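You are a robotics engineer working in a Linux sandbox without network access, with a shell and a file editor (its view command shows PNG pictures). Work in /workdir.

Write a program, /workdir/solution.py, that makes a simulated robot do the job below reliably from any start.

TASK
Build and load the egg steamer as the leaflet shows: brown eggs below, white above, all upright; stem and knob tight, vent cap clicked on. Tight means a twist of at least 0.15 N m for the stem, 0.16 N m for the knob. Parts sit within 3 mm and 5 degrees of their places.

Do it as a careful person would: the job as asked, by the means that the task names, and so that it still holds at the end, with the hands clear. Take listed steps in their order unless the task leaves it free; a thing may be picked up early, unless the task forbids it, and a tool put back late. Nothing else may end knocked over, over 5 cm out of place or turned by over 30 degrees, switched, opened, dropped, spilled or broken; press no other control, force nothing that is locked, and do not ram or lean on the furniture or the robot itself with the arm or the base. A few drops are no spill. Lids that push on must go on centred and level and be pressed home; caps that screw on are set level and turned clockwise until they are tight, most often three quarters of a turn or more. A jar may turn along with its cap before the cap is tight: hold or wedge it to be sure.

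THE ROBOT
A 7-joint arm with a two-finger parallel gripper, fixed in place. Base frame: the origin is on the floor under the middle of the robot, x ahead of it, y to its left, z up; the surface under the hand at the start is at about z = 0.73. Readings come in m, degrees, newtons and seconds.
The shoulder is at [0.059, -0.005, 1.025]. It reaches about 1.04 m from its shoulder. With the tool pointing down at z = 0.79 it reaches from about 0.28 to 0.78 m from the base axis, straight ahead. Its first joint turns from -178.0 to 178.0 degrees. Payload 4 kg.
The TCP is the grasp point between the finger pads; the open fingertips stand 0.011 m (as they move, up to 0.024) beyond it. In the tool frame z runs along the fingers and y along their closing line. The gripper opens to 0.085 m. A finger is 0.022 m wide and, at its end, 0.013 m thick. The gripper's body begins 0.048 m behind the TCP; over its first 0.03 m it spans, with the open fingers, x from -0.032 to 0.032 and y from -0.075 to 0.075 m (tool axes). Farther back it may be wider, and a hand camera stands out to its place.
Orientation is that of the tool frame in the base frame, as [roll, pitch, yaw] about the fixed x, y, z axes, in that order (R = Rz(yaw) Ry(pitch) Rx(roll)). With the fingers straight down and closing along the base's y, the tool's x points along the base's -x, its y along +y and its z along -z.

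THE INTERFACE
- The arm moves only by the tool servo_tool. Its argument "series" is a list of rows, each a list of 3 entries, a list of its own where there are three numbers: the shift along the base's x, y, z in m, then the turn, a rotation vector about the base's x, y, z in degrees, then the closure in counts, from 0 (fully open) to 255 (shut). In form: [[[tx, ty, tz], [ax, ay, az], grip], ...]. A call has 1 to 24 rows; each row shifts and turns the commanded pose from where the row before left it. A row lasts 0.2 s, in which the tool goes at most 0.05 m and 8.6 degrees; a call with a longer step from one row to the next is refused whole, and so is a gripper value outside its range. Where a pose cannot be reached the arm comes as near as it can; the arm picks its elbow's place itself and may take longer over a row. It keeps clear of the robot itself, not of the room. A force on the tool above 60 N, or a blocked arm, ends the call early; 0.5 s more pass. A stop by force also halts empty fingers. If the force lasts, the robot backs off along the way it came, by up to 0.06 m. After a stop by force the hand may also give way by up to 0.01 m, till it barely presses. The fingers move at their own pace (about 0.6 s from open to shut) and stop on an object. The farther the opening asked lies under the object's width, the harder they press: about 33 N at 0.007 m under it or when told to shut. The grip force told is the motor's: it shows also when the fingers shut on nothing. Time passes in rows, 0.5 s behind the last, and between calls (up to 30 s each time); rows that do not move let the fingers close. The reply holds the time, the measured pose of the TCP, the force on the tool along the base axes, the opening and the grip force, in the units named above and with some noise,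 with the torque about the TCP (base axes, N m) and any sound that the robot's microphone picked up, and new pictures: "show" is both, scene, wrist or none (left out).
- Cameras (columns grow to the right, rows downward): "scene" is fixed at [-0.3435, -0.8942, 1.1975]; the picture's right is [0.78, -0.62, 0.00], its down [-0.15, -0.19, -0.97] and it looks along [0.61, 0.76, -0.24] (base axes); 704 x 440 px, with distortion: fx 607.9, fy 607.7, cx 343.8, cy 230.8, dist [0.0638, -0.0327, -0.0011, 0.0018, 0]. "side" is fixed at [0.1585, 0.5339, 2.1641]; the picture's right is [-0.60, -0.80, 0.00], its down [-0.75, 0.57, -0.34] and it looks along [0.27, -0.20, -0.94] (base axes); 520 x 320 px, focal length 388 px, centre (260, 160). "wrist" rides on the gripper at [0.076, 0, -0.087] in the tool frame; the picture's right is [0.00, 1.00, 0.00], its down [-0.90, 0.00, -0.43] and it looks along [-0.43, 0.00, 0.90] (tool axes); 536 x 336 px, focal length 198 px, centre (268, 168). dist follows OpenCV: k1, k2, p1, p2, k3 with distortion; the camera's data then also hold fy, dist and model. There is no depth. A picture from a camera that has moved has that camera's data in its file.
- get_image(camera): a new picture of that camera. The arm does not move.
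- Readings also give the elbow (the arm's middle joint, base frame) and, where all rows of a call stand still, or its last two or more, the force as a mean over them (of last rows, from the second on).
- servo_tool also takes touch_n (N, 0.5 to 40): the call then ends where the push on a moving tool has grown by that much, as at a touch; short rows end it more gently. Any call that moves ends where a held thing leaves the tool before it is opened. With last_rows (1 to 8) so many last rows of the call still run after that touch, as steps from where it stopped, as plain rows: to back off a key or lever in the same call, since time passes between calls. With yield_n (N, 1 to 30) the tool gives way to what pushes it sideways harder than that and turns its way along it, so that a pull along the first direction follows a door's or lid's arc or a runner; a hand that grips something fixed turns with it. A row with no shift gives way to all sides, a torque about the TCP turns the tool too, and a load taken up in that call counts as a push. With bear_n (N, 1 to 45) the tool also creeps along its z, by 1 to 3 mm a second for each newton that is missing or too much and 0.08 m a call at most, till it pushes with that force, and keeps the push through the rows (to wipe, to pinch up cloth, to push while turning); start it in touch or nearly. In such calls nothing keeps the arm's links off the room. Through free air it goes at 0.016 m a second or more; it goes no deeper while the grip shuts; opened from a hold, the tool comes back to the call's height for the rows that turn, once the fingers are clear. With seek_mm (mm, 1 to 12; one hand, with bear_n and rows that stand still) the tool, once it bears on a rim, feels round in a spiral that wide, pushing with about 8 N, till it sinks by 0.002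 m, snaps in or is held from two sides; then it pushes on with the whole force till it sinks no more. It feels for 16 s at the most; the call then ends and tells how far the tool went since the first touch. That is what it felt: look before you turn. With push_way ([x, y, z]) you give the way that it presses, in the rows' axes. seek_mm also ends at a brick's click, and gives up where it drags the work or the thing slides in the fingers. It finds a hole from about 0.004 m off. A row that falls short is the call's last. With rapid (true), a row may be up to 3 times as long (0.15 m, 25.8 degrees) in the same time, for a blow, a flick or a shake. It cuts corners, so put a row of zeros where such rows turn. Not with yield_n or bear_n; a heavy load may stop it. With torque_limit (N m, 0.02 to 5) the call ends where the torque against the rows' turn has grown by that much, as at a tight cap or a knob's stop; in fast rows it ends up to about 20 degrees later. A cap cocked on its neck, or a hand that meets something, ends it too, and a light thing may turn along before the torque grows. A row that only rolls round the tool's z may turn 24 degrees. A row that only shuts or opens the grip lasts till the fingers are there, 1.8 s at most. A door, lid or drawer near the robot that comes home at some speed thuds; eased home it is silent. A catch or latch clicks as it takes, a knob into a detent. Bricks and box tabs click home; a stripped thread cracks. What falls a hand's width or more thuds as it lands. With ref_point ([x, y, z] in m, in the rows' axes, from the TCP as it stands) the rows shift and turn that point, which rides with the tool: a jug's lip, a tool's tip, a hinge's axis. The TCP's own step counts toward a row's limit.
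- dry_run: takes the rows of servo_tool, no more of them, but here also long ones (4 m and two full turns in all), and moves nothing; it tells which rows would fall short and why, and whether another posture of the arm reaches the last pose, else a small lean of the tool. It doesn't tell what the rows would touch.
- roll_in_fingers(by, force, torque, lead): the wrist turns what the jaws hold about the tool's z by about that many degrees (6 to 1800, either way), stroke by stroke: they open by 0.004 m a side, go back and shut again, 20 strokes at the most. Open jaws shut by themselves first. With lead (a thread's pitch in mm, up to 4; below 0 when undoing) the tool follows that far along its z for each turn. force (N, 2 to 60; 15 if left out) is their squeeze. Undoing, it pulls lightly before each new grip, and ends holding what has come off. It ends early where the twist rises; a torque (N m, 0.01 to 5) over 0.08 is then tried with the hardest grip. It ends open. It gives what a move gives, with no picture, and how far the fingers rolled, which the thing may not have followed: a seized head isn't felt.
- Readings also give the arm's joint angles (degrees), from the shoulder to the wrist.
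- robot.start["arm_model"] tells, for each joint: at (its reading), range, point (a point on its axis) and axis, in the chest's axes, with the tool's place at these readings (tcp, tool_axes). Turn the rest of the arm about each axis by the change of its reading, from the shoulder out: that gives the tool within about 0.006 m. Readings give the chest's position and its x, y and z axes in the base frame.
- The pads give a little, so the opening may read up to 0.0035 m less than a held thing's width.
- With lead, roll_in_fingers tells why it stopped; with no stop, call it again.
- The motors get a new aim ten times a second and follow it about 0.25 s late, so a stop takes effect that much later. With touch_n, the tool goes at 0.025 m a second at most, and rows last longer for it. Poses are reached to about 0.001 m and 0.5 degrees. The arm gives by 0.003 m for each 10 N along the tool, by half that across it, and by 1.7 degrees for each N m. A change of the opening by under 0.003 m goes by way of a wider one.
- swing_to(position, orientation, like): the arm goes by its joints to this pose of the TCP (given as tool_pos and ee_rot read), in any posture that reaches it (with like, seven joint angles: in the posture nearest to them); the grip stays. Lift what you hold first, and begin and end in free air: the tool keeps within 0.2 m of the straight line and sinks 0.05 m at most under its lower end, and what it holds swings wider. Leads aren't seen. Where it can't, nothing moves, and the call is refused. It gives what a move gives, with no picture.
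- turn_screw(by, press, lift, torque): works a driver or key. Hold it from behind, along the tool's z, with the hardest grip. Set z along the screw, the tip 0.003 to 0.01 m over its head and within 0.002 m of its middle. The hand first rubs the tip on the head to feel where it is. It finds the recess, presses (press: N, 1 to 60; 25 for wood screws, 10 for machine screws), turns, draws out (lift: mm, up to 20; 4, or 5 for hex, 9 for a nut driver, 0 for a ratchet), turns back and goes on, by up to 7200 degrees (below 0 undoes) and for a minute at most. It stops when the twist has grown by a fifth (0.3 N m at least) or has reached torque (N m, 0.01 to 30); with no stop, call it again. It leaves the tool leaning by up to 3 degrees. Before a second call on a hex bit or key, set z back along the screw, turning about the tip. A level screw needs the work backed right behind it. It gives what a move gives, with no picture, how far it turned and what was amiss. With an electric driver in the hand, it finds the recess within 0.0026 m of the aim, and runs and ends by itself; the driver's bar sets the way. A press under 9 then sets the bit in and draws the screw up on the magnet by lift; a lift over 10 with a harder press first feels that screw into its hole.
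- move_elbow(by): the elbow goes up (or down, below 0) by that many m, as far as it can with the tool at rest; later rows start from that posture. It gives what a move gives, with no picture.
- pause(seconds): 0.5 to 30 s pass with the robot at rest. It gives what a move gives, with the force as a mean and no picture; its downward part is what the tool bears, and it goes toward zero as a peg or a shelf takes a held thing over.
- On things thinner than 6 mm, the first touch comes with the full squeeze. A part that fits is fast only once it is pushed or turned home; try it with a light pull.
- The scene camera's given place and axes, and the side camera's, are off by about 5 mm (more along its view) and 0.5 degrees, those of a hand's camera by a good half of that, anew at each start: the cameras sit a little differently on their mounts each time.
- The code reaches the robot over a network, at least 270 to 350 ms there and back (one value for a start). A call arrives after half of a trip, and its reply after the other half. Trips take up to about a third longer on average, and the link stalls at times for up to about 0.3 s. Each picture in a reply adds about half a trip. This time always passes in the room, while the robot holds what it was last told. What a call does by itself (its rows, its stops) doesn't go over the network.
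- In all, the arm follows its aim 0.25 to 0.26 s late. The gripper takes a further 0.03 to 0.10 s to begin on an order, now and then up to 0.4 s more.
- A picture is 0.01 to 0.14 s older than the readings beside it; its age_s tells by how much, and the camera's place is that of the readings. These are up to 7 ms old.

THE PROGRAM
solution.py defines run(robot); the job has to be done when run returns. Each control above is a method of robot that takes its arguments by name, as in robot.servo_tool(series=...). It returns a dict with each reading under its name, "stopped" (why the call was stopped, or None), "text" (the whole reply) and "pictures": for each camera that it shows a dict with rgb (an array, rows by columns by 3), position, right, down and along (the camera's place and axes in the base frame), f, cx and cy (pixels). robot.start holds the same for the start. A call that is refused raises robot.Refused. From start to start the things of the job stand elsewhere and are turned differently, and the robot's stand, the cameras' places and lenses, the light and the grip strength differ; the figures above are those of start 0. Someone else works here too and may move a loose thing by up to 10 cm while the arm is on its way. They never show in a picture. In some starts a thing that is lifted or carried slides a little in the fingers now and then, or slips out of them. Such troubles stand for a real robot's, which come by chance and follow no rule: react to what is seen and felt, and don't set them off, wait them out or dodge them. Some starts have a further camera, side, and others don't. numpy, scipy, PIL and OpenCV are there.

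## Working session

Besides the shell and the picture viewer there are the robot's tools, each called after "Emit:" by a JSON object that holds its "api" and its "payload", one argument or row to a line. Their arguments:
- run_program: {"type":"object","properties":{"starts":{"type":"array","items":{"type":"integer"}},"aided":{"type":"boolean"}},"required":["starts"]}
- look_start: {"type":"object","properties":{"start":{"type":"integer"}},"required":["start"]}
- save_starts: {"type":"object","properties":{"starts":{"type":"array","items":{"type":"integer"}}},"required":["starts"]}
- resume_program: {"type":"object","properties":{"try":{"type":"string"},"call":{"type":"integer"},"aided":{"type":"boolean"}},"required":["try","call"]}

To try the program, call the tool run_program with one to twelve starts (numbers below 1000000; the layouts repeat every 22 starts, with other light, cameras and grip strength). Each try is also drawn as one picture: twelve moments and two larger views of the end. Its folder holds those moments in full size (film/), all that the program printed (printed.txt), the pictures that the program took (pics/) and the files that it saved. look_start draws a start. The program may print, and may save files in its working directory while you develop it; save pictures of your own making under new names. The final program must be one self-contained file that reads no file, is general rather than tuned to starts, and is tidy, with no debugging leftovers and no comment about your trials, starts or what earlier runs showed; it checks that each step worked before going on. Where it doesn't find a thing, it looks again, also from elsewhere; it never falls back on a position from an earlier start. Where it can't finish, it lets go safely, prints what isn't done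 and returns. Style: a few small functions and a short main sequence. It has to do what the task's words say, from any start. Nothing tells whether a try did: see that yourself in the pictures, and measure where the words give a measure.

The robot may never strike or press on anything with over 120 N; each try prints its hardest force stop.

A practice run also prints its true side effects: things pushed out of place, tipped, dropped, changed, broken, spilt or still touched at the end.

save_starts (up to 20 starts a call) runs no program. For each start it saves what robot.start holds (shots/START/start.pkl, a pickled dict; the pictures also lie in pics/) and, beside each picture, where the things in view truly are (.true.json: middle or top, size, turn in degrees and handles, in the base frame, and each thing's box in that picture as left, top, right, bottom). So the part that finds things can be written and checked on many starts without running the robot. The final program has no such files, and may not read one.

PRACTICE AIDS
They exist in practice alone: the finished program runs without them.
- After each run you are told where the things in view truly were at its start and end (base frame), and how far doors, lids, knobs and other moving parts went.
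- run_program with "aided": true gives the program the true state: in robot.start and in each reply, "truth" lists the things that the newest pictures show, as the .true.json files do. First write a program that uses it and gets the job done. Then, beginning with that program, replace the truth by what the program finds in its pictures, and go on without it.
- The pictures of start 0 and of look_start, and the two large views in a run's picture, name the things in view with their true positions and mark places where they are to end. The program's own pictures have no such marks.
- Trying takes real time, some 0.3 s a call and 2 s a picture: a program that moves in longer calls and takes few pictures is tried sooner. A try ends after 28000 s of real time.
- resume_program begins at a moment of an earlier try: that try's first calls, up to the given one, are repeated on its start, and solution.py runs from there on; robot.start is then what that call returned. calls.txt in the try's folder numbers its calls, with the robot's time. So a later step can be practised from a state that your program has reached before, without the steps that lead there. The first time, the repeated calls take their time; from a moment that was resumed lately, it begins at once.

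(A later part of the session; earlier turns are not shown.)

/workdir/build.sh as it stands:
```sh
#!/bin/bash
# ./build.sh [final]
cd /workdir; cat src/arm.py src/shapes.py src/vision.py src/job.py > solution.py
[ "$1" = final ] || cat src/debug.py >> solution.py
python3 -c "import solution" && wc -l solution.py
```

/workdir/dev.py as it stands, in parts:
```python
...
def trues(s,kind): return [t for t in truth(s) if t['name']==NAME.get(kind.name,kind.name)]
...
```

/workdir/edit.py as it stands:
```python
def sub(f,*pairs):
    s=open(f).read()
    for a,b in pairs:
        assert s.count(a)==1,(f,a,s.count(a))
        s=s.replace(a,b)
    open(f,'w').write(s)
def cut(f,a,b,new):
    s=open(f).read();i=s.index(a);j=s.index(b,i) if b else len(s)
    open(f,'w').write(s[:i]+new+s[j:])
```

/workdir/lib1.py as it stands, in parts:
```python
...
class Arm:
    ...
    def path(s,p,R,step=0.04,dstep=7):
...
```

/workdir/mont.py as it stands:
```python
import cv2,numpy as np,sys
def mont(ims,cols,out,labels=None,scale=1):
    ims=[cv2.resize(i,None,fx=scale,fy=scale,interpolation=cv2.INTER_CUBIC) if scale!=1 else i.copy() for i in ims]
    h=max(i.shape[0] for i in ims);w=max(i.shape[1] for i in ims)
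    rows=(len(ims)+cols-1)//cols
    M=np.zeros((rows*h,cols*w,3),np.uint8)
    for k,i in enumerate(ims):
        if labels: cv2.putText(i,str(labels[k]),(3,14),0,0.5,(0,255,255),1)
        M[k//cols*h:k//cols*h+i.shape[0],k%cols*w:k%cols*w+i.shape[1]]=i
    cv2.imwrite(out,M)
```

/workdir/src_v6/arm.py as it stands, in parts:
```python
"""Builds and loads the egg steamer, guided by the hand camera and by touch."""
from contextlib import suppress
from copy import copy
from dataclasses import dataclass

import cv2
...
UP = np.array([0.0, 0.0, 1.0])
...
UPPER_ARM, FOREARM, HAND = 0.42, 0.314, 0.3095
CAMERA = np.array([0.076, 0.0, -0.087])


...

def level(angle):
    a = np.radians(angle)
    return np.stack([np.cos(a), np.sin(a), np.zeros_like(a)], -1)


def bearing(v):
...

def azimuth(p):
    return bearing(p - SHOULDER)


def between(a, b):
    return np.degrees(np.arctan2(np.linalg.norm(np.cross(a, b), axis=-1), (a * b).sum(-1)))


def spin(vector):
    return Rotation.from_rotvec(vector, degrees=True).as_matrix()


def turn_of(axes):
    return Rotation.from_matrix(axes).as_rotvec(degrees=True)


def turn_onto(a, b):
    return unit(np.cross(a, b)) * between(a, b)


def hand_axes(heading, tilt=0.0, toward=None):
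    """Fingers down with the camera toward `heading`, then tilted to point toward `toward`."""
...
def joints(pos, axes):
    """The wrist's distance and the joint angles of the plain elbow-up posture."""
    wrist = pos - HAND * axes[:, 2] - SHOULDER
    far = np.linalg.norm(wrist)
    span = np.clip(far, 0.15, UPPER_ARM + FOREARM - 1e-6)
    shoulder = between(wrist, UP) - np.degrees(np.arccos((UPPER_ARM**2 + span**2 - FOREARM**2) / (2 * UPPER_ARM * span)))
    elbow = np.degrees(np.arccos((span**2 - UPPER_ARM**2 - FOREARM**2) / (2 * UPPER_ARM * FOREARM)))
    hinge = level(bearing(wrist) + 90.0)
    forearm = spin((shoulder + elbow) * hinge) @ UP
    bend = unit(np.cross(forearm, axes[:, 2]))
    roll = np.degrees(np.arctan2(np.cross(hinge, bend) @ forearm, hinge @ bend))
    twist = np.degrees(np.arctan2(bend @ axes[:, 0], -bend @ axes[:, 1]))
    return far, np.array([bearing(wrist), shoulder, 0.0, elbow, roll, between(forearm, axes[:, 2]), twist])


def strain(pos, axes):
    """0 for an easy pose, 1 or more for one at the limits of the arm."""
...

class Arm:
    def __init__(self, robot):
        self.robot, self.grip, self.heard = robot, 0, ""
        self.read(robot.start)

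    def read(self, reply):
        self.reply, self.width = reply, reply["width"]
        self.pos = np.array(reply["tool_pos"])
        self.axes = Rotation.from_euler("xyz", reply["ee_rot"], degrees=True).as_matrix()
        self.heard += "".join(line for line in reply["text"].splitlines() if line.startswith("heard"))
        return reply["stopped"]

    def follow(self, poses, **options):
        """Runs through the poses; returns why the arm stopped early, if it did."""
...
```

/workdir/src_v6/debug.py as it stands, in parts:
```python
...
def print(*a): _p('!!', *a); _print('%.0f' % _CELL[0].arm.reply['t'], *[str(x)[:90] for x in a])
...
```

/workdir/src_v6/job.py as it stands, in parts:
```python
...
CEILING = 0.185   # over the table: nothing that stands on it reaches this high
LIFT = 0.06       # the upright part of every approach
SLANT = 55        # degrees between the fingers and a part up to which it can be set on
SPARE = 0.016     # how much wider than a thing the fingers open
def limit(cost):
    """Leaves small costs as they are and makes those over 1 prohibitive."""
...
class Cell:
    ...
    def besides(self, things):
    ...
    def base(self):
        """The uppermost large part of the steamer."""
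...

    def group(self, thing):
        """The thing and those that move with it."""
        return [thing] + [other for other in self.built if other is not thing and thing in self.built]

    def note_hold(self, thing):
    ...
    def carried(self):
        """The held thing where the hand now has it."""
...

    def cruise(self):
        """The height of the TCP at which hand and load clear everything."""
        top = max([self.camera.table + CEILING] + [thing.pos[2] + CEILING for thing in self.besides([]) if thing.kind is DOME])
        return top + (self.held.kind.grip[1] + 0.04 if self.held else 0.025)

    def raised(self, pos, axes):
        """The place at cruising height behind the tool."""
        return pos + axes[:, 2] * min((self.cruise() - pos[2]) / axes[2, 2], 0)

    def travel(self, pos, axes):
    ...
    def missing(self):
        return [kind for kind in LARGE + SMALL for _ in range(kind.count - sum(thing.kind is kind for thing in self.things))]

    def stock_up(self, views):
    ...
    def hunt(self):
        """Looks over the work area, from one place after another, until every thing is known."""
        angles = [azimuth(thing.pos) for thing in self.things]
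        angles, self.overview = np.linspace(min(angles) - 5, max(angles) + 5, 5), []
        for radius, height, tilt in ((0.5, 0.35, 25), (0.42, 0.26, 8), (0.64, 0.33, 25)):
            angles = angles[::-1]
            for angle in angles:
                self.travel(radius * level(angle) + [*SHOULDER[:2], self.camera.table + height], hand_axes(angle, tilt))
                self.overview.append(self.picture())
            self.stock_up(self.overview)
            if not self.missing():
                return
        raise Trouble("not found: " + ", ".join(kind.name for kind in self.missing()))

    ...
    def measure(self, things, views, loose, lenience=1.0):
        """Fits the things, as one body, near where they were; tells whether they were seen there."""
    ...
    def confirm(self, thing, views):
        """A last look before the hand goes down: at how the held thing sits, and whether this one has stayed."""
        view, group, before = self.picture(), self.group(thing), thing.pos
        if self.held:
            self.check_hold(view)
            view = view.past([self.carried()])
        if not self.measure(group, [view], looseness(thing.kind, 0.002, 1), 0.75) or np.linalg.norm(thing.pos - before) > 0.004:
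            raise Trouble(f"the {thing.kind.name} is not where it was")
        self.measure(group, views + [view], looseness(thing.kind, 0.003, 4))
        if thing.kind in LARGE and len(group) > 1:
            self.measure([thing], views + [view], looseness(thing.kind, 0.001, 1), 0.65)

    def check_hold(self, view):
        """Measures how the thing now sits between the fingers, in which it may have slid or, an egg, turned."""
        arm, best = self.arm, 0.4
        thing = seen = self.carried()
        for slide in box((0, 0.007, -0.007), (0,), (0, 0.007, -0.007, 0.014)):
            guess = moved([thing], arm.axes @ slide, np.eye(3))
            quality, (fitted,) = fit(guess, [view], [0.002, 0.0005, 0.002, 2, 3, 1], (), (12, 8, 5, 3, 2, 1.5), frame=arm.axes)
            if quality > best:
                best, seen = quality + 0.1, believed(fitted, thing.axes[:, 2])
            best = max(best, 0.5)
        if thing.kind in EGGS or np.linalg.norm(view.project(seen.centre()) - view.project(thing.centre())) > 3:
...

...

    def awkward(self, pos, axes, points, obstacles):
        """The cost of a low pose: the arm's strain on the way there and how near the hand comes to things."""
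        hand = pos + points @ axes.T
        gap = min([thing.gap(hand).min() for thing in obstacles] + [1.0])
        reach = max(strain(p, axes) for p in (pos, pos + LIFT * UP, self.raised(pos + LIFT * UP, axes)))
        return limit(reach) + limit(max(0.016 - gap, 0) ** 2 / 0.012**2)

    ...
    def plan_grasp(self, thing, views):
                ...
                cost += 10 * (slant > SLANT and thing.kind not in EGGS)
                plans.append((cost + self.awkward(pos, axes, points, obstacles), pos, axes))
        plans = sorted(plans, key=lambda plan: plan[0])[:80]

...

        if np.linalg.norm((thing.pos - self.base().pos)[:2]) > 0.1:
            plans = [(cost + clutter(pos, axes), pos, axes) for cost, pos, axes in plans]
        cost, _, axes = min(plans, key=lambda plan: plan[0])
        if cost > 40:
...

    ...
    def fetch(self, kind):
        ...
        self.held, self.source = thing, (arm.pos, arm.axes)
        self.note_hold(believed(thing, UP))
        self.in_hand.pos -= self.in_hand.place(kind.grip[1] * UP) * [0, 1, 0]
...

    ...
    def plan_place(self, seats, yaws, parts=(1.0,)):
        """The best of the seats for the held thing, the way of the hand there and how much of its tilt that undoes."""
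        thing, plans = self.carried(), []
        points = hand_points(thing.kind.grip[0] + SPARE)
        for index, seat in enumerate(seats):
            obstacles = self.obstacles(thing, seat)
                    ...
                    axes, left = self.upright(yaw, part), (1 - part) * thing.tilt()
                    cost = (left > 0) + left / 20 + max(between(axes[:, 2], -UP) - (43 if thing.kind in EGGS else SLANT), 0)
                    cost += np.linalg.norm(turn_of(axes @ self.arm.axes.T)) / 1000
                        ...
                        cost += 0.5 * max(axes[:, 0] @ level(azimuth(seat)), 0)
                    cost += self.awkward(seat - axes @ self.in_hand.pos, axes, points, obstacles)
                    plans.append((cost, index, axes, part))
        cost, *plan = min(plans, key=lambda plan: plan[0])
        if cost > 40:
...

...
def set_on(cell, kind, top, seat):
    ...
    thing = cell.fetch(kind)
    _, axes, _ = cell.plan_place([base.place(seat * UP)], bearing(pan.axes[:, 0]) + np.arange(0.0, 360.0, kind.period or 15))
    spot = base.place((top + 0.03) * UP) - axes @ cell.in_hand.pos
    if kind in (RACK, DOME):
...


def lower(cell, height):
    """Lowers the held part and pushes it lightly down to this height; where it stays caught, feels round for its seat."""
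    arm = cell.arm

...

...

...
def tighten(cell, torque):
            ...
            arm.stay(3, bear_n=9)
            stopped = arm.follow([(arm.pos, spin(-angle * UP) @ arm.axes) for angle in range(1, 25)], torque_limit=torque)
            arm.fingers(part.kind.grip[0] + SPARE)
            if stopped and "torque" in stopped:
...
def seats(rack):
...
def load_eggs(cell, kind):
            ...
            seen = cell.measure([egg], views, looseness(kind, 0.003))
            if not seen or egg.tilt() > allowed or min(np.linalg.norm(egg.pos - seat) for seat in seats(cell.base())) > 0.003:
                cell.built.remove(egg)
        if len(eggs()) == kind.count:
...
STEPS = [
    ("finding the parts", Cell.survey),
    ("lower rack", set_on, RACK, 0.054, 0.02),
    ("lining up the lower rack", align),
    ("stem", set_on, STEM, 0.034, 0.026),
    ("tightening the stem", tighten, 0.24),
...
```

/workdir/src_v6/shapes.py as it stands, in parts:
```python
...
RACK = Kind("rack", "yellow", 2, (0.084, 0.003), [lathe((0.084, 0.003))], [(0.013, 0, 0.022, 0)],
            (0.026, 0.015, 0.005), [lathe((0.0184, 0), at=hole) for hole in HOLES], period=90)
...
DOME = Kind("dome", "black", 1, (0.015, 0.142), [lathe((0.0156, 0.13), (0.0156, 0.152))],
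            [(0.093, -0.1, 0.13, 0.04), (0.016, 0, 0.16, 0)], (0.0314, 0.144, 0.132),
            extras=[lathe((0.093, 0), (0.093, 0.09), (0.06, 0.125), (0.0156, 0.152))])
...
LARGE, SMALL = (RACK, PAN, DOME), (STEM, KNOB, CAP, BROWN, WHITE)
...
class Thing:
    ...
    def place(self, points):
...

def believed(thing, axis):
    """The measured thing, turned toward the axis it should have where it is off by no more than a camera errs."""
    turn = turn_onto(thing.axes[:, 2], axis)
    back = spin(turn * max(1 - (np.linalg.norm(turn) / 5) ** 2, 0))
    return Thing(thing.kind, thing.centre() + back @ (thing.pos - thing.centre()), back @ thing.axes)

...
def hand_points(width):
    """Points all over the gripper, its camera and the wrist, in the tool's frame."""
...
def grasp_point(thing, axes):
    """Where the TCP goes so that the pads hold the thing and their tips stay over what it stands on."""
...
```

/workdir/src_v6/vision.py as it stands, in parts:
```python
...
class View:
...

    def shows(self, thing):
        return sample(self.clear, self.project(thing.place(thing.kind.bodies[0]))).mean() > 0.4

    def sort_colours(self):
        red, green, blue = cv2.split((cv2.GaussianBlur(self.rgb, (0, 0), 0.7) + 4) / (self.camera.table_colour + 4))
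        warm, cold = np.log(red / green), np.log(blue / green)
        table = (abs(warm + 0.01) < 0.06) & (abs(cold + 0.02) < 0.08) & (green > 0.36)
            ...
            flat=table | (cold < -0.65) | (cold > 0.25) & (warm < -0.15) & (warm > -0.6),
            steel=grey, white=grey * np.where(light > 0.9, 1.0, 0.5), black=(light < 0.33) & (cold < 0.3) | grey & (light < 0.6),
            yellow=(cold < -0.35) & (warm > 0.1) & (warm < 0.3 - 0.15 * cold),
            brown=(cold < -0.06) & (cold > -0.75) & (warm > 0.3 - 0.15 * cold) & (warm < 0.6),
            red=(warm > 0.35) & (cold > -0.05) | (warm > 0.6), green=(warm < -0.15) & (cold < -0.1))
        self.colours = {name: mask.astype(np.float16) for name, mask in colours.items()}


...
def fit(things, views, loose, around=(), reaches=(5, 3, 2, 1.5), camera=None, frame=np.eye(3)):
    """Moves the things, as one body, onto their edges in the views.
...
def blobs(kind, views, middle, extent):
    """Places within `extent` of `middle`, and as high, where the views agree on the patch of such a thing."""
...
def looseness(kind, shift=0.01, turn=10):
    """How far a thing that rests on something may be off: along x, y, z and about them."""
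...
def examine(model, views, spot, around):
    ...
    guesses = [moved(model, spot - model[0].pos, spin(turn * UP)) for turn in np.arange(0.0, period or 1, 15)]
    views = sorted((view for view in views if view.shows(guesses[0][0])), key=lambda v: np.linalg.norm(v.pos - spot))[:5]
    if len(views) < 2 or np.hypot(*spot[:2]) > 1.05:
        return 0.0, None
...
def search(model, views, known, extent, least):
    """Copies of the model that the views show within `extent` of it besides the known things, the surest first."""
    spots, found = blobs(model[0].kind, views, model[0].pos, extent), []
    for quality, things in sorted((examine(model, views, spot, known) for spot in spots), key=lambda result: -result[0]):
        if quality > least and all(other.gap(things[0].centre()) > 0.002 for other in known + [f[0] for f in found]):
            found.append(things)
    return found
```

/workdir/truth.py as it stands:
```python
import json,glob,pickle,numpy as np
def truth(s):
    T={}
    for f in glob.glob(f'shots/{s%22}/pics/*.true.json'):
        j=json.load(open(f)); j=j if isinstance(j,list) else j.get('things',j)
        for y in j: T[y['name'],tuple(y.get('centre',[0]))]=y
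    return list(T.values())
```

```bash
cd /workdir && cat > /tmp/e1.py <<'EOF'
import sys; sys.path.insert(0,'/workdir')
from edit import sub
sub('src/job.py',
('''    def cruise(self):
        """The height of the TCP at which hand and load clear everything."""
        top = max([self.camera.table + CEILING] + [thing.pos[2] + CEILING for thing in self.besides([]) if thing.kind is DOME])
        return top + (self.held.kind.grip[1] + 0.04 if self.held else 0.025)

    def raised(self, pos, axes):
        """The place at cruising height behind the tool."""
        return pos + axes[:, 2] * min((self.cruise() - pos[2]) / axes[2, 2], 0)
''','''    def cruise(self, load=None):
        """The height of the TCP at which the hand and its load, or the load to come, clear everything."""
        floor = max([self.camera.table] + [thing.pos[2] for thing in self.besides([]) if thing.kind is DOME])
        load = load or self.held
        return floor + CEILING + (load.kind.grip[1] + 0.04 if load else 0.025)

    def raised(self, pos, axes, load=None):
        """The place at cruising height behind the tool."""
        return pos + axes[:, 2] * min((self.cruise(load) - pos[2]) / axes[2, 2], 0)
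'''),
('''    def awkward(self, pos, axes, points, obstacles):
        """The cost of a low pose: the arm's strain on the way there and how near the hand comes to things."""
        hand = pos + points @ axes.T
        gap = min([thing.gap(hand).min() for thing in obstacles] + [1.0])
        reach = max(strain(p, axes) for p in (pos, pos + LIFT * UP, self.raised(pos + LIFT * UP, axes)))
''','''    def awkward(self, load, pos, axes, points, obstacles):
        """The cost of a low pose: the arm's strain on the way up from it and how near the hand comes to things."""
        hand = pos + points @ axes.T
        gap = min([thing.gap(hand).min() for thing in obstacles] + [1.0])
        reach = max(strain(p, axes) for p in (pos, pos + LIFT * UP, self.raised(pos + LIFT * UP, axes, load)))
'''),
('self.awkward(pos, axes, points, obstacles), pos, axes))','self.awkward(thing, pos, axes, points, obstacles), pos, axes))'),
('self.awkward(seat - axes @','self.awkward(thing, seat - axes @'),
('''        if np.linalg.norm((thing.pos - self.base().pos)[:2]) > 0.1:
''','''        if not self.in_steamer(thing):
'''),
('''    def group(self, thing):
''','''    def in_steamer(self, thing):
        return np.linalg.norm((thing.pos - self.base().pos)[:2]) < 0.1

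    def group(self, thing):
'''),
('self.note_hold(believed(thing, UP))','self.note_hold(believed(thing, UP, 5 if self.in_steamer(thing) else 8))'),
('believed(fitted, thing.axes[:, 2])','believed(fitted, thing.axes[:, 2], 5)'),
('cost, *plan = min(plans, key=lambda plan: plan[0])','cost, *plan = min(plans, key=lambda plan: plan[0], default=[np.inf])'),
('angles = [azimuth(thing.pos) for thing in self.things]\n','angles = [azimuth(thing.pos) for thing in self.things] or [-45.0, 45.0]\n'),
)
sub('src/shapes.py',
('''def believed(thing, axis):
    """The measured thing, turned toward the axis it should have where it is off by no more than a camera errs."""
    turn = turn_onto(thing.axes[:, 2], axis)
    back = spin(turn * max(1 - (np.linalg.norm(turn) / 5) ** 2, 0))
''','''def believed(thing, axis, error):
    """The measured thing, turned toward the axis it should have where it is off by less than the camera's `error`."""
    turn = turn_onto(thing.axes[:, 2], axis)
    back = spin(turn * max(1 - (np.linalg.norm(turn) / error) ** 2, 0))
'''))
EOF
python3 /tmp/e1.py && ./build.sh && awk 'length>120{print FILENAME":"FNR": "length}' src/arm.py src/shapes.py src/vision.py src/job.py; cat dev.py | head -60
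```

```text
1190 solution.py
src/arm.py:74: 121
src/vision.py:61: 129
src/vision.py:190: 121
src/vision.py:203: 121
src/job.py:111: 125
src/job.py:204: 128
src/job.py:216: 127
src/job.py:316: 124
src/job.py:373: 125
src/job.py:398: 122
src/job.py:474: 121
src/job.py:481: 122
src/job.py:532: 126
import pickle,glob,sys,time
from dataclasses import dataclass
for f in ('arm','shapes','vision','job'): exec(compile(open(f'src/{f}.py').read(),f'src/{f}.py','exec'))
from mont import mont
from truth import truth
np.set_printoptions(precision=4,suppress=True,linewidth=200)
def pose_of(r): return np.array(r['tool_pos']),Rotation.from_euler('xyz',r['ee_rot'],degrees=True).as_matrix()
def mkview(r,cam):
    p,R=pose_of(r['pose']);v=View(r['pictures']['wrist'],cam,[p+b@R.T for b in finger_pieces(r['pose']['width'])]);v.reply=r;return v
def loadlog(f,cam=None):
    cam=cam or Camera();L=pickle.load(open(f,'rb'))
    V=[]
    for t,r in L:
        v=mkview(r,cam);v.tag=t;V.append(v)
    return cam,V
def table_colour(cam,V,racks):
    S=[]
    for v in V:
        for c in racks:
            px=v.project(lathe((0.1,0),at=np.r_[c[:2],cam.table]));S.append(sample(v.rgb,px)[sample(v.clear,px)>0.99])
    cam.table_colour=np.median(np.vstack(S),0)
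    for v in V:v.sort_colours()
def draw(v,things=(),scale=3,edges=True):
    im=cv2.resize(v.rgb[:,:,::-1].astype(np.uint8),None,fx=scale,fy=scale,interpolation=cv2.INTER_CUBIC)
    for t in things:
        for p in v.project(t.place(outline(v,t)[0])):
            if abs(p).max()<2000: cv2.circle(im,tuple(((p+.5)*scale).astype(int)),1,(255,0,0),-1)
        if edges:
            for p in find_edges(v,t,1.5)[2]: cv2.circle(im,tuple(((p+.5)*scale).astype(int)),1,(0,0,255),-1)
    return im
def crop(v,t,r,size=300,edges=True):
    c=t.place(np.mean(t.kind.bodies[0],0));u=v.project(c);d=((c-v.pos)@v.axes)[2];h=r/d*v.focal;k=size/2/h
    im=cv2.warpAffine(v.rgb[:,:,::-1].astype(np.uint8),np.array([[k,0,size/2-u[0]*k],[0,k,size/2-u[1]*k]]),(size,size),flags=cv2.INTER_CUBIC)
    for P,col in ((v.project(t.place(outline(v,t)[0])),(255,0,0)),(find_edges(v,t,1.5)[2] if edges else [],(0,0,255))):
        for p in P: cv2.circle(im,tuple(((p-u)*k+size/2).round().astype(int)),1,col,-1)
    return im
NAME={'rack':'egg rack','pan':'steamer pan','dome':'steamer dome','brown egg':'large egg','white egg':'large egg'}
def trues(s,kind): return [t for t in truth(s) if t['name']==NAME.get(kind.name,kind.name)]
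def nearest_true(s,t): return min(trues(s,t.kind),key=lambda x:np.linalg.norm(np.array(x['centre'][:2])-t.pos[:2]))
FILES=sorted(glob.glob('runs/01[56]_*/log.pkl'))
def calibrated(f,verbose=False):
    s=int(f.split('start')[1].split('/')[0]);cam,V=loadlog(f)
    S=[v for v in V if v.tag in('wide','survey')]
    B=blobs(RACK,S,[.2,0],.9);table_colour(cam,V,B[:2])
    q,rack=examine(RACK,S,min(B[:2],key=lambda p:np.hypot(*p[:2])))
    C=[v for v in V if v.tag=='cal']
    q2=fit(rack,C+S,[.01,.01,.01,0,0,5],(8,5,3,2,1.5,1.5),cam);cam.table=rack.pos[2]
    if verbose: print(s,len(B),round(q,2),round(q2,2),(cam.shift*1000).round(1),cam.turn.round(2),'rack err',((rack.pos-nearest_true(s,rack)['centre']+.011*UP)*1000).round(1))
    return s,cam,V
KBY={k.name:k for k in LARGE + SMALL}
def records(run):
    d=glob.glob(f'runs/{run}*/')[0]
    return [r for f in sorted(glob.glob(d+'log*.pkl')) for r in pickle.load(open(f,'rb'))]
def load(run,cam=None,only=None):
    """debug log -> list of views; each has .reply (dict), .things, .built, .held as at that time"""
    V=[]
    for i,r in enumerate(records(run)):
        if only is not None and i not in only: V.append(None);continue
        p=r['pictures']['wrist'];p['rgb']=cv2.imdecode(p['rgb'],1)
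        c=cam
```

```bash
cd /workdir && sed -n 60,90p dev.py && cat > t37.py <<'EOF'
from dev import *
for s in range(22):
    out=[]
    for kind in (DOME,RACK):
        for t in trues(s,kind):
            th=Thing(kind,np.r_[t['centre'][:2],.73],np.eye(3))
            res=[]
            for h in (0.915+.025,0.915+kind.grip[1]+.04):
                plans=[]
                for heading in np.arange(0,360,10.):
                    for tilt in range(-40,41,10):
                        ax=hand_axes(heading,tilt);pos=grasp_point(th,ax);p2=pos+LIFT*UP
                        top=p2+ax[:,2]*min((h-p2[2])/ax[2,2],0)
                        r=max(strain(p,ax) for p in(pos,p2,top));plans.append((2*(tilt/60)**2+limit(r),tilt,r))
                c,tilt,r=min(plans);res.append('%d/%.2f'%(abs(tilt),r))
            out.append('%s r=%.2f %s'%(kind.name,np.hypot(*th.pos[:2]),' -> '.join(res)))
    print(s,' | '.join(out))
EOF
python3 t37.py
```

```text
        c=cam
        if c is None: c=Camera();vars(c).update(r['camera'])
        v=mkview(r,c);v.tag=r['tag'];v.things=[Thing(KBY[t[0]],t[1],t[2]) for t in r['things']]
        v.built=[v.things[i] for i in r['built']] if 'built' in r else [t for t,u in zip(v.things,r['things']) if u[3]]
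        v.held=None
        if r['in_hand']:
            P,R=pose_of(r['pose']);n,a,b=r['in_hand'];v.held=Thing(KBY[n],P+R@a,R@b)
            del v.things[r['held'] if 'held' in r else [u[4] for u in r['things']].index(True)]
        V.append(v)
    return V
def bgr(v): return v.rgb[:,:,::-1].astype(np.uint8)
def desc(t): return '%s %s tilt %.1f@%.0f yaw %.1f' % (t.kind.name, t.pos.round(4), t.tilt(), bearing(t.axes[:, 2]), bearing(t.axes[:, 0]))
def true_of(v,t):
    T=[u for u in v.reply['truth'] or [] if u['name']==NAME.get(t.kind.name,t.kind.name)]
    return min(T,key=lambda u:np.linalg.norm(np.array(u['centre'])-t.pos)) if T else None
def fake_cell(cam,things=(),built=()):
    c=Cell.__new__(Cell);c.camera=cam;c.things=list(things);c.built=list(built);c.overview=[];c.held=None;return c
def unpack(r):
    r=dict(r);p=dict(r['pictures']['wrist']);p['rgb']=cv2.imdecode(p['rgb'],1);r['pictures']={'wrist':p}
    c=Camera();vars(c).update(r['camera']);v=mkview(r,c);v.things=[Thing(KBY[t[0]],t[1],t[2]) for t in r['things']]
    v.built=[v.things[i] for i in r['built']];v.held=None
    if r['in_hand']:
        P,R=pose_of(r['pose']);n,a,b=r['in_hand'];v.held=Thing(KBY[n],P+R@a,R@b);del v.things[r['held']]
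    return v
0 dome r=0.72 10/0.00 -> 10/0.08 | rack r=0.85 20/0.19 -> 20/0.19 | rack r=0.76 10/0.00 -> 10/0.00
1 dome r=0.72 10/0.00 -> 10/0.12 | rack r=0.95 40/0.24 -> 40/0.24 | rack r=0.82 20/0.00 -> 20/0.00
2 dome r=0.65 0/0.00 -> 10/0.00 | rack r=0.90 30/0.05 -> 30/0.05 | rack r=0.74 10/0.00 -> 10/0.00
3 dome r=0.62 0/0.00 -> 0/0.04 | rack r=0.89 30/0.03 -> 30/0.03 | rack r=0.72 10/0.00 -> 10/0.00
4 dome r=0.71 10/0.00 -> 10/0.02 | rack r=0.85 20/0.10 -> 20/0.10 | rack r=0.76 10/0.00 -> 10/0.00
5 dome r=0.61 0/0.00 -> 0/0.01 | rack r=0.75 10/0.00 -> 10/0.00 | rack r=0.68 0/0.00 -> 0/0.00
6 dome r=0.70 0/0.02 -> 10/0.00 | rack r=0.85 20/0.17 -> 20/0.17 | rack r=0.72 10/0.00 -> 10/0.00
7 dome r=0.63 0/0.00 -> 10/0.00 | rack r=0.92 30/0.30 -> 30/0.30 | rack r=0.71 10/0.00 -> 10/0.00
8 dome r=0.70 0/0.00 -> 10/0.00 | rack r=0.90 30/0.04 -> 30/0.04 | rack r=0.78 10/0.01 -> 10/0.04
9 dome r=0.71 0/0.02 -> 10/0.00 | rack r=0.92 40/0.07 -> 40/0.07 | rack r=0.77 10/0.00 -> 10/0.00
10 dome r=0.59 0/0.00 -> 0/0.00 | rack r=0.69 0/0.00 -> 0/0.02 | rack r=0.65 0/0.00 -> 0/0.00
11 dome r=0.72 10/0.00 -> 10/0.04 | rack r=0.86 30/0.00 -> 30/0.00 | rack r=0.74 10/0.00 -> 10/0.00
12 dome r=0.75 10/0.00 -> 20/0.00 | rack r=0.94 40/0.22 -> 40/0.22 | rack r=0.81 20/0.00 -> 20/0.00
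13 dome r=0.74 10/0.00 -> 20/0.00 | rack r=0.96 40/0.37 -> 40/0.37 | rack r=0.83 20/0.00 -> 20/0.00
14 dome r=0.67 10/0.00 -> 10/0.01 | rack r=0.81 20/0.00 -> 20/0.00 | rack r=0.62 0/0.00 -> 0/0.00
15 dome r=0.68 0/0.00 -> 10/0.00 | rack r=0.96 40/0.44 -> 40/0.44 | rack r=0.76 10/0.00 -> 10/0.00
16 dome r=0.67 0/0.00 -> 10/0.00 | rack r=0.83 20/0.00 -> 20/0.00 | rack r=0.74 10/0.00 -> 10/0.00
17 dome r=0.60 0/0.00 -> 0/0.01 | rack r=0.82 20/0.00 -> 20/0.00 | rack r=0.73 10/0.00 -> 10/0.00
18 dome r=0.62 0/0.00 -> 0/0.04 | rack r=0.85 20/0.08 -> 20/0.08 | rack r=0.71 10/0.00 -> 10/0.00
19 dome r=0.65 0/0.00 -> 10/0.00 | rack r=0.79 10/0.14 -> 20/0.00 | rack r=0.71 10/0.00 -> 10/0.00
20 dome r=0.64 0/0.00 -> 10/0.00 | rack r=0.81 20/0.00 -> 20/0.00 | rack r=0.71 10/0.00 -> 10/0.00
21 dome r=0.65 0/0.00 -> 10/0.00 | rack r=0.87 30/0.01 -> 30/0.01 | rack r=0.76 10/0.00 -> 10/0.00
```

```bash
cd /workdir && cat > /tmp/e2.py <<'EOF'
import sys; sys.path.insert(0,'/workdir')
from edit import sub
sub('src/arm.py',
('''    shoulder = between(wrist, UP) - np.degrees(np.arccos((UPPER_ARM**2 + span**2 - FOREARM**2) / (2 * UPPER_ARM * span)))
''','''    rise = np.degrees(np.arccos((UPPER_ARM**2 + span**2 - FOREARM**2) / (2 * UPPER_ARM * span)))
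    shoulder = between(wrist, UP) - rise
'''),
('''CAMERA = np.array([0.076, 0.0, -0.087])
''','''CAMERA = np.array([0.076, 0.0, -0.087])   # in the tool's frame
'''),
('''def level(angle):
''','''def level(angle):
    """The level unit vector with this bearing."""
'''),
('''def azimuth(p):
''','''def azimuth(p):
    """The bearing of a place from the shoulder."""
'''),
('''def between(a, b):
''','''def between(a, b):
    """The angle between two directions."""
'''),
('''def spin(vector):
''','''def spin(vector):
    """The matrix of a rotation vector."""
'''),
('''def turn_of(axes):
''','''def turn_of(axes):
    """The rotation vector of a matrix."""
'''),
('''def turn_onto(a, b):
''','''def turn_onto(a, b):
    """The shortest rotation vector that takes one direction onto another."""
'''),
('''"""Builds and loads the egg steamer, guided by the hand camera and by touch."""
''','''"""Builds and loads the egg steamer, guided by the hand camera and by touch.

The steps of the leaflet are listed in STEPS, at the end. Lengths are in m, angles in degrees, forces in N.
"""
'''),
('''class Arm:
''','''class Arm:
    """Checked moves of the tool, and its latest readings."""

'''))
sub('src/vision.py',
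('''            steel=grey, white=grey * np.where(light > 0.9, 1.0, 0.5), black=(light < 0.33) & (cold < 0.3) | grey & (light < 0.6),
''','''            steel=grey,
            white=grey * np.where(light > 0.9, 1.0, 0.5),
            black=(light < 0.33) & (cold < 0.3) | grey & (light < 0.6),
'''),
('''            red=(warm > 0.35) & (cold > -0.05) | (warm > 0.6), green=(warm < -0.15) & (cold < -0.1))
''','''            red=(warm > 0.35) & (cold > -0.05) | (warm > 0.6),
            green=(warm < -0.15) & (cold < -0.1))
'''),
('''    def sort_colours(self):
''','''    def sort_colours(self):
        """Makes a mask for each colour, judged against the table's; "flat" is the table and what lies flat on it."""
'''),
('''    def shows(self, thing):
''','''    def shows(self, thing):
        """Whether enough of the thing is in the picture and clear of the hand."""
'''),
('''    views = sorted((view for view in views if view.shows(guesses[0][0])), key=lambda v: np.linalg.norm(v.pos - spot))[:5]
''','''    views = [view for view in views if view.shows(guesses[0][0])]
    views = sorted(views, key=lambda view: np.linalg.norm(view.pos - spot))[:5]
'''),
('''    spots, found = blobs(model[0].kind, views, model[0].pos, extent), []
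    for quality, things in sorted((examine(model, views, spot, known) for spot in spots), key=lambda result: -result[0]):
''','''    spots, found = blobs(model[0].kind, views, model[0].pos, extent), []
    results = [examine(model, views, spot, known) for spot in spots]
    for quality, things in sorted(results, key=lambda result: -result[0]):
'''))
sub('src/job.py',
('''        return [kind for kind in LARGE + SMALL for _ in range(kind.count - sum(thing.kind is kind for thing in self.things))]
''','''        """The kinds of the things that are not yet known, once for each such thing."""
        known = [thing.kind for thing in self.things]
        return [kind for kind in LARGE + SMALL for _ in range(kind.count - known.count(kind))]
'''),
('''        if not self.measure(group, [view], looseness(thing.kind, 0.002, 1), 0.75) or np.linalg.norm(thing.pos - before) > 0.004:
''','''        seen = self.measure(group, [view], looseness(thing.kind, 0.002, 1), 0.75)
        if not seen or np.linalg.norm(thing.pos - before) > 0.004:
'''),
('''        thing = seen = self.carried()
''','''        thing = seen = self.carried()
        loose, reaches = [0.002, 0.0005, 0.002, 2, 3, 1], (12, 8, 5, 3, 2, 1.5)
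'''),
('''fit(guess, [view], [0.002, 0.0005, 0.002, 2, 3, 1], (), (12, 8, 5, 3, 2, 1.5), frame=arm.axes)''','''fit(guess, [view], loose, reaches=reaches, frame=arm.axes)'''),
('''        points = hand_points(thing.kind.grip[0] + SPARE)
        for index''','''        points, steepest = hand_points(thing.kind.grip[0] + SPARE), 43 if thing.kind in EGGS else SLANT
        for index'''),
('''max(between(axes[:, 2], -UP) - (43 if thing.kind in EGGS else SLANT), 0)''','''max(between(axes[:, 2], -UP) - steepest, 0)'''),
('''    _, axes, _ = cell.plan_place([base.place(seat * UP)], bearing(pan.axes[:, 0]) + np.arange(0.0, 360.0, kind.period or 15))
''','''    yaws = bearing(pan.axes[:, 0]) + np.arange(0.0, 360.0, kind.period or 15)
    _, axes, _ = cell.plan_place([base.place(seat * UP)], yaws)
'''),
('''    """Lowers the held part and pushes it lightly down to this height; where it stays caught, feels round for its seat."""
''','''    """Lowers the held part and pushes it lightly down to this height; where it is caught, feels round for its seat."""
'''),
('''            stopped = arm.follow([(arm.pos, spin(-angle * UP) @ arm.axes) for angle in range(1, 25)], torque_limit=torque)
''','''            twist = [(arm.pos, spin(-angle * UP) @ arm.axes) for angle in range(1, 25)]
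            stopped = arm.follow(twist, torque_limit=torque)
'''),
('''            if not seen or egg.tilt() > allowed or min(np.linalg.norm(egg.pos - seat) for seat in seats(cell.base())) > 0.003:
''','''            offset = min(np.linalg.norm(egg.pos - seat) for seat in seats(cell.base()))
            if not seen or egg.tilt() > allowed or offset > 0.003:
'''))
EOF
python3 /tmp/e2.py && ./build.sh && awk 'length>120{print FILENAME":"FNR": "$0}' src/arm.py src/shapes.py src/vision.py src/job.py
```

```text
1216 solution.py
src/job.py:479:     """Runs the part that was set on last down its thread, then twists it tight while pressing the pan onto the table."""
```

```bash
cd /workdir && python3 - <<'EOF'
from edit import sub
sub('src/job.py',('"""Runs the part that was set on last down its thread, then twists it tight while pressing the pan onto the table."""','"""Runs the part that was set on last down its thread, then twists it tight while pressing the pan down."""'))
EOF
./build.sh final && cp solution.py /tmp/final_v7.py && ./build.sh && cp -r src src_v7; du -sh runs; df -h . | tail -1
```

```text
1131 solution.py
1216 solution.py
2.1G	runs
/dev/vda        252G  3.6G   78G   5% /
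```

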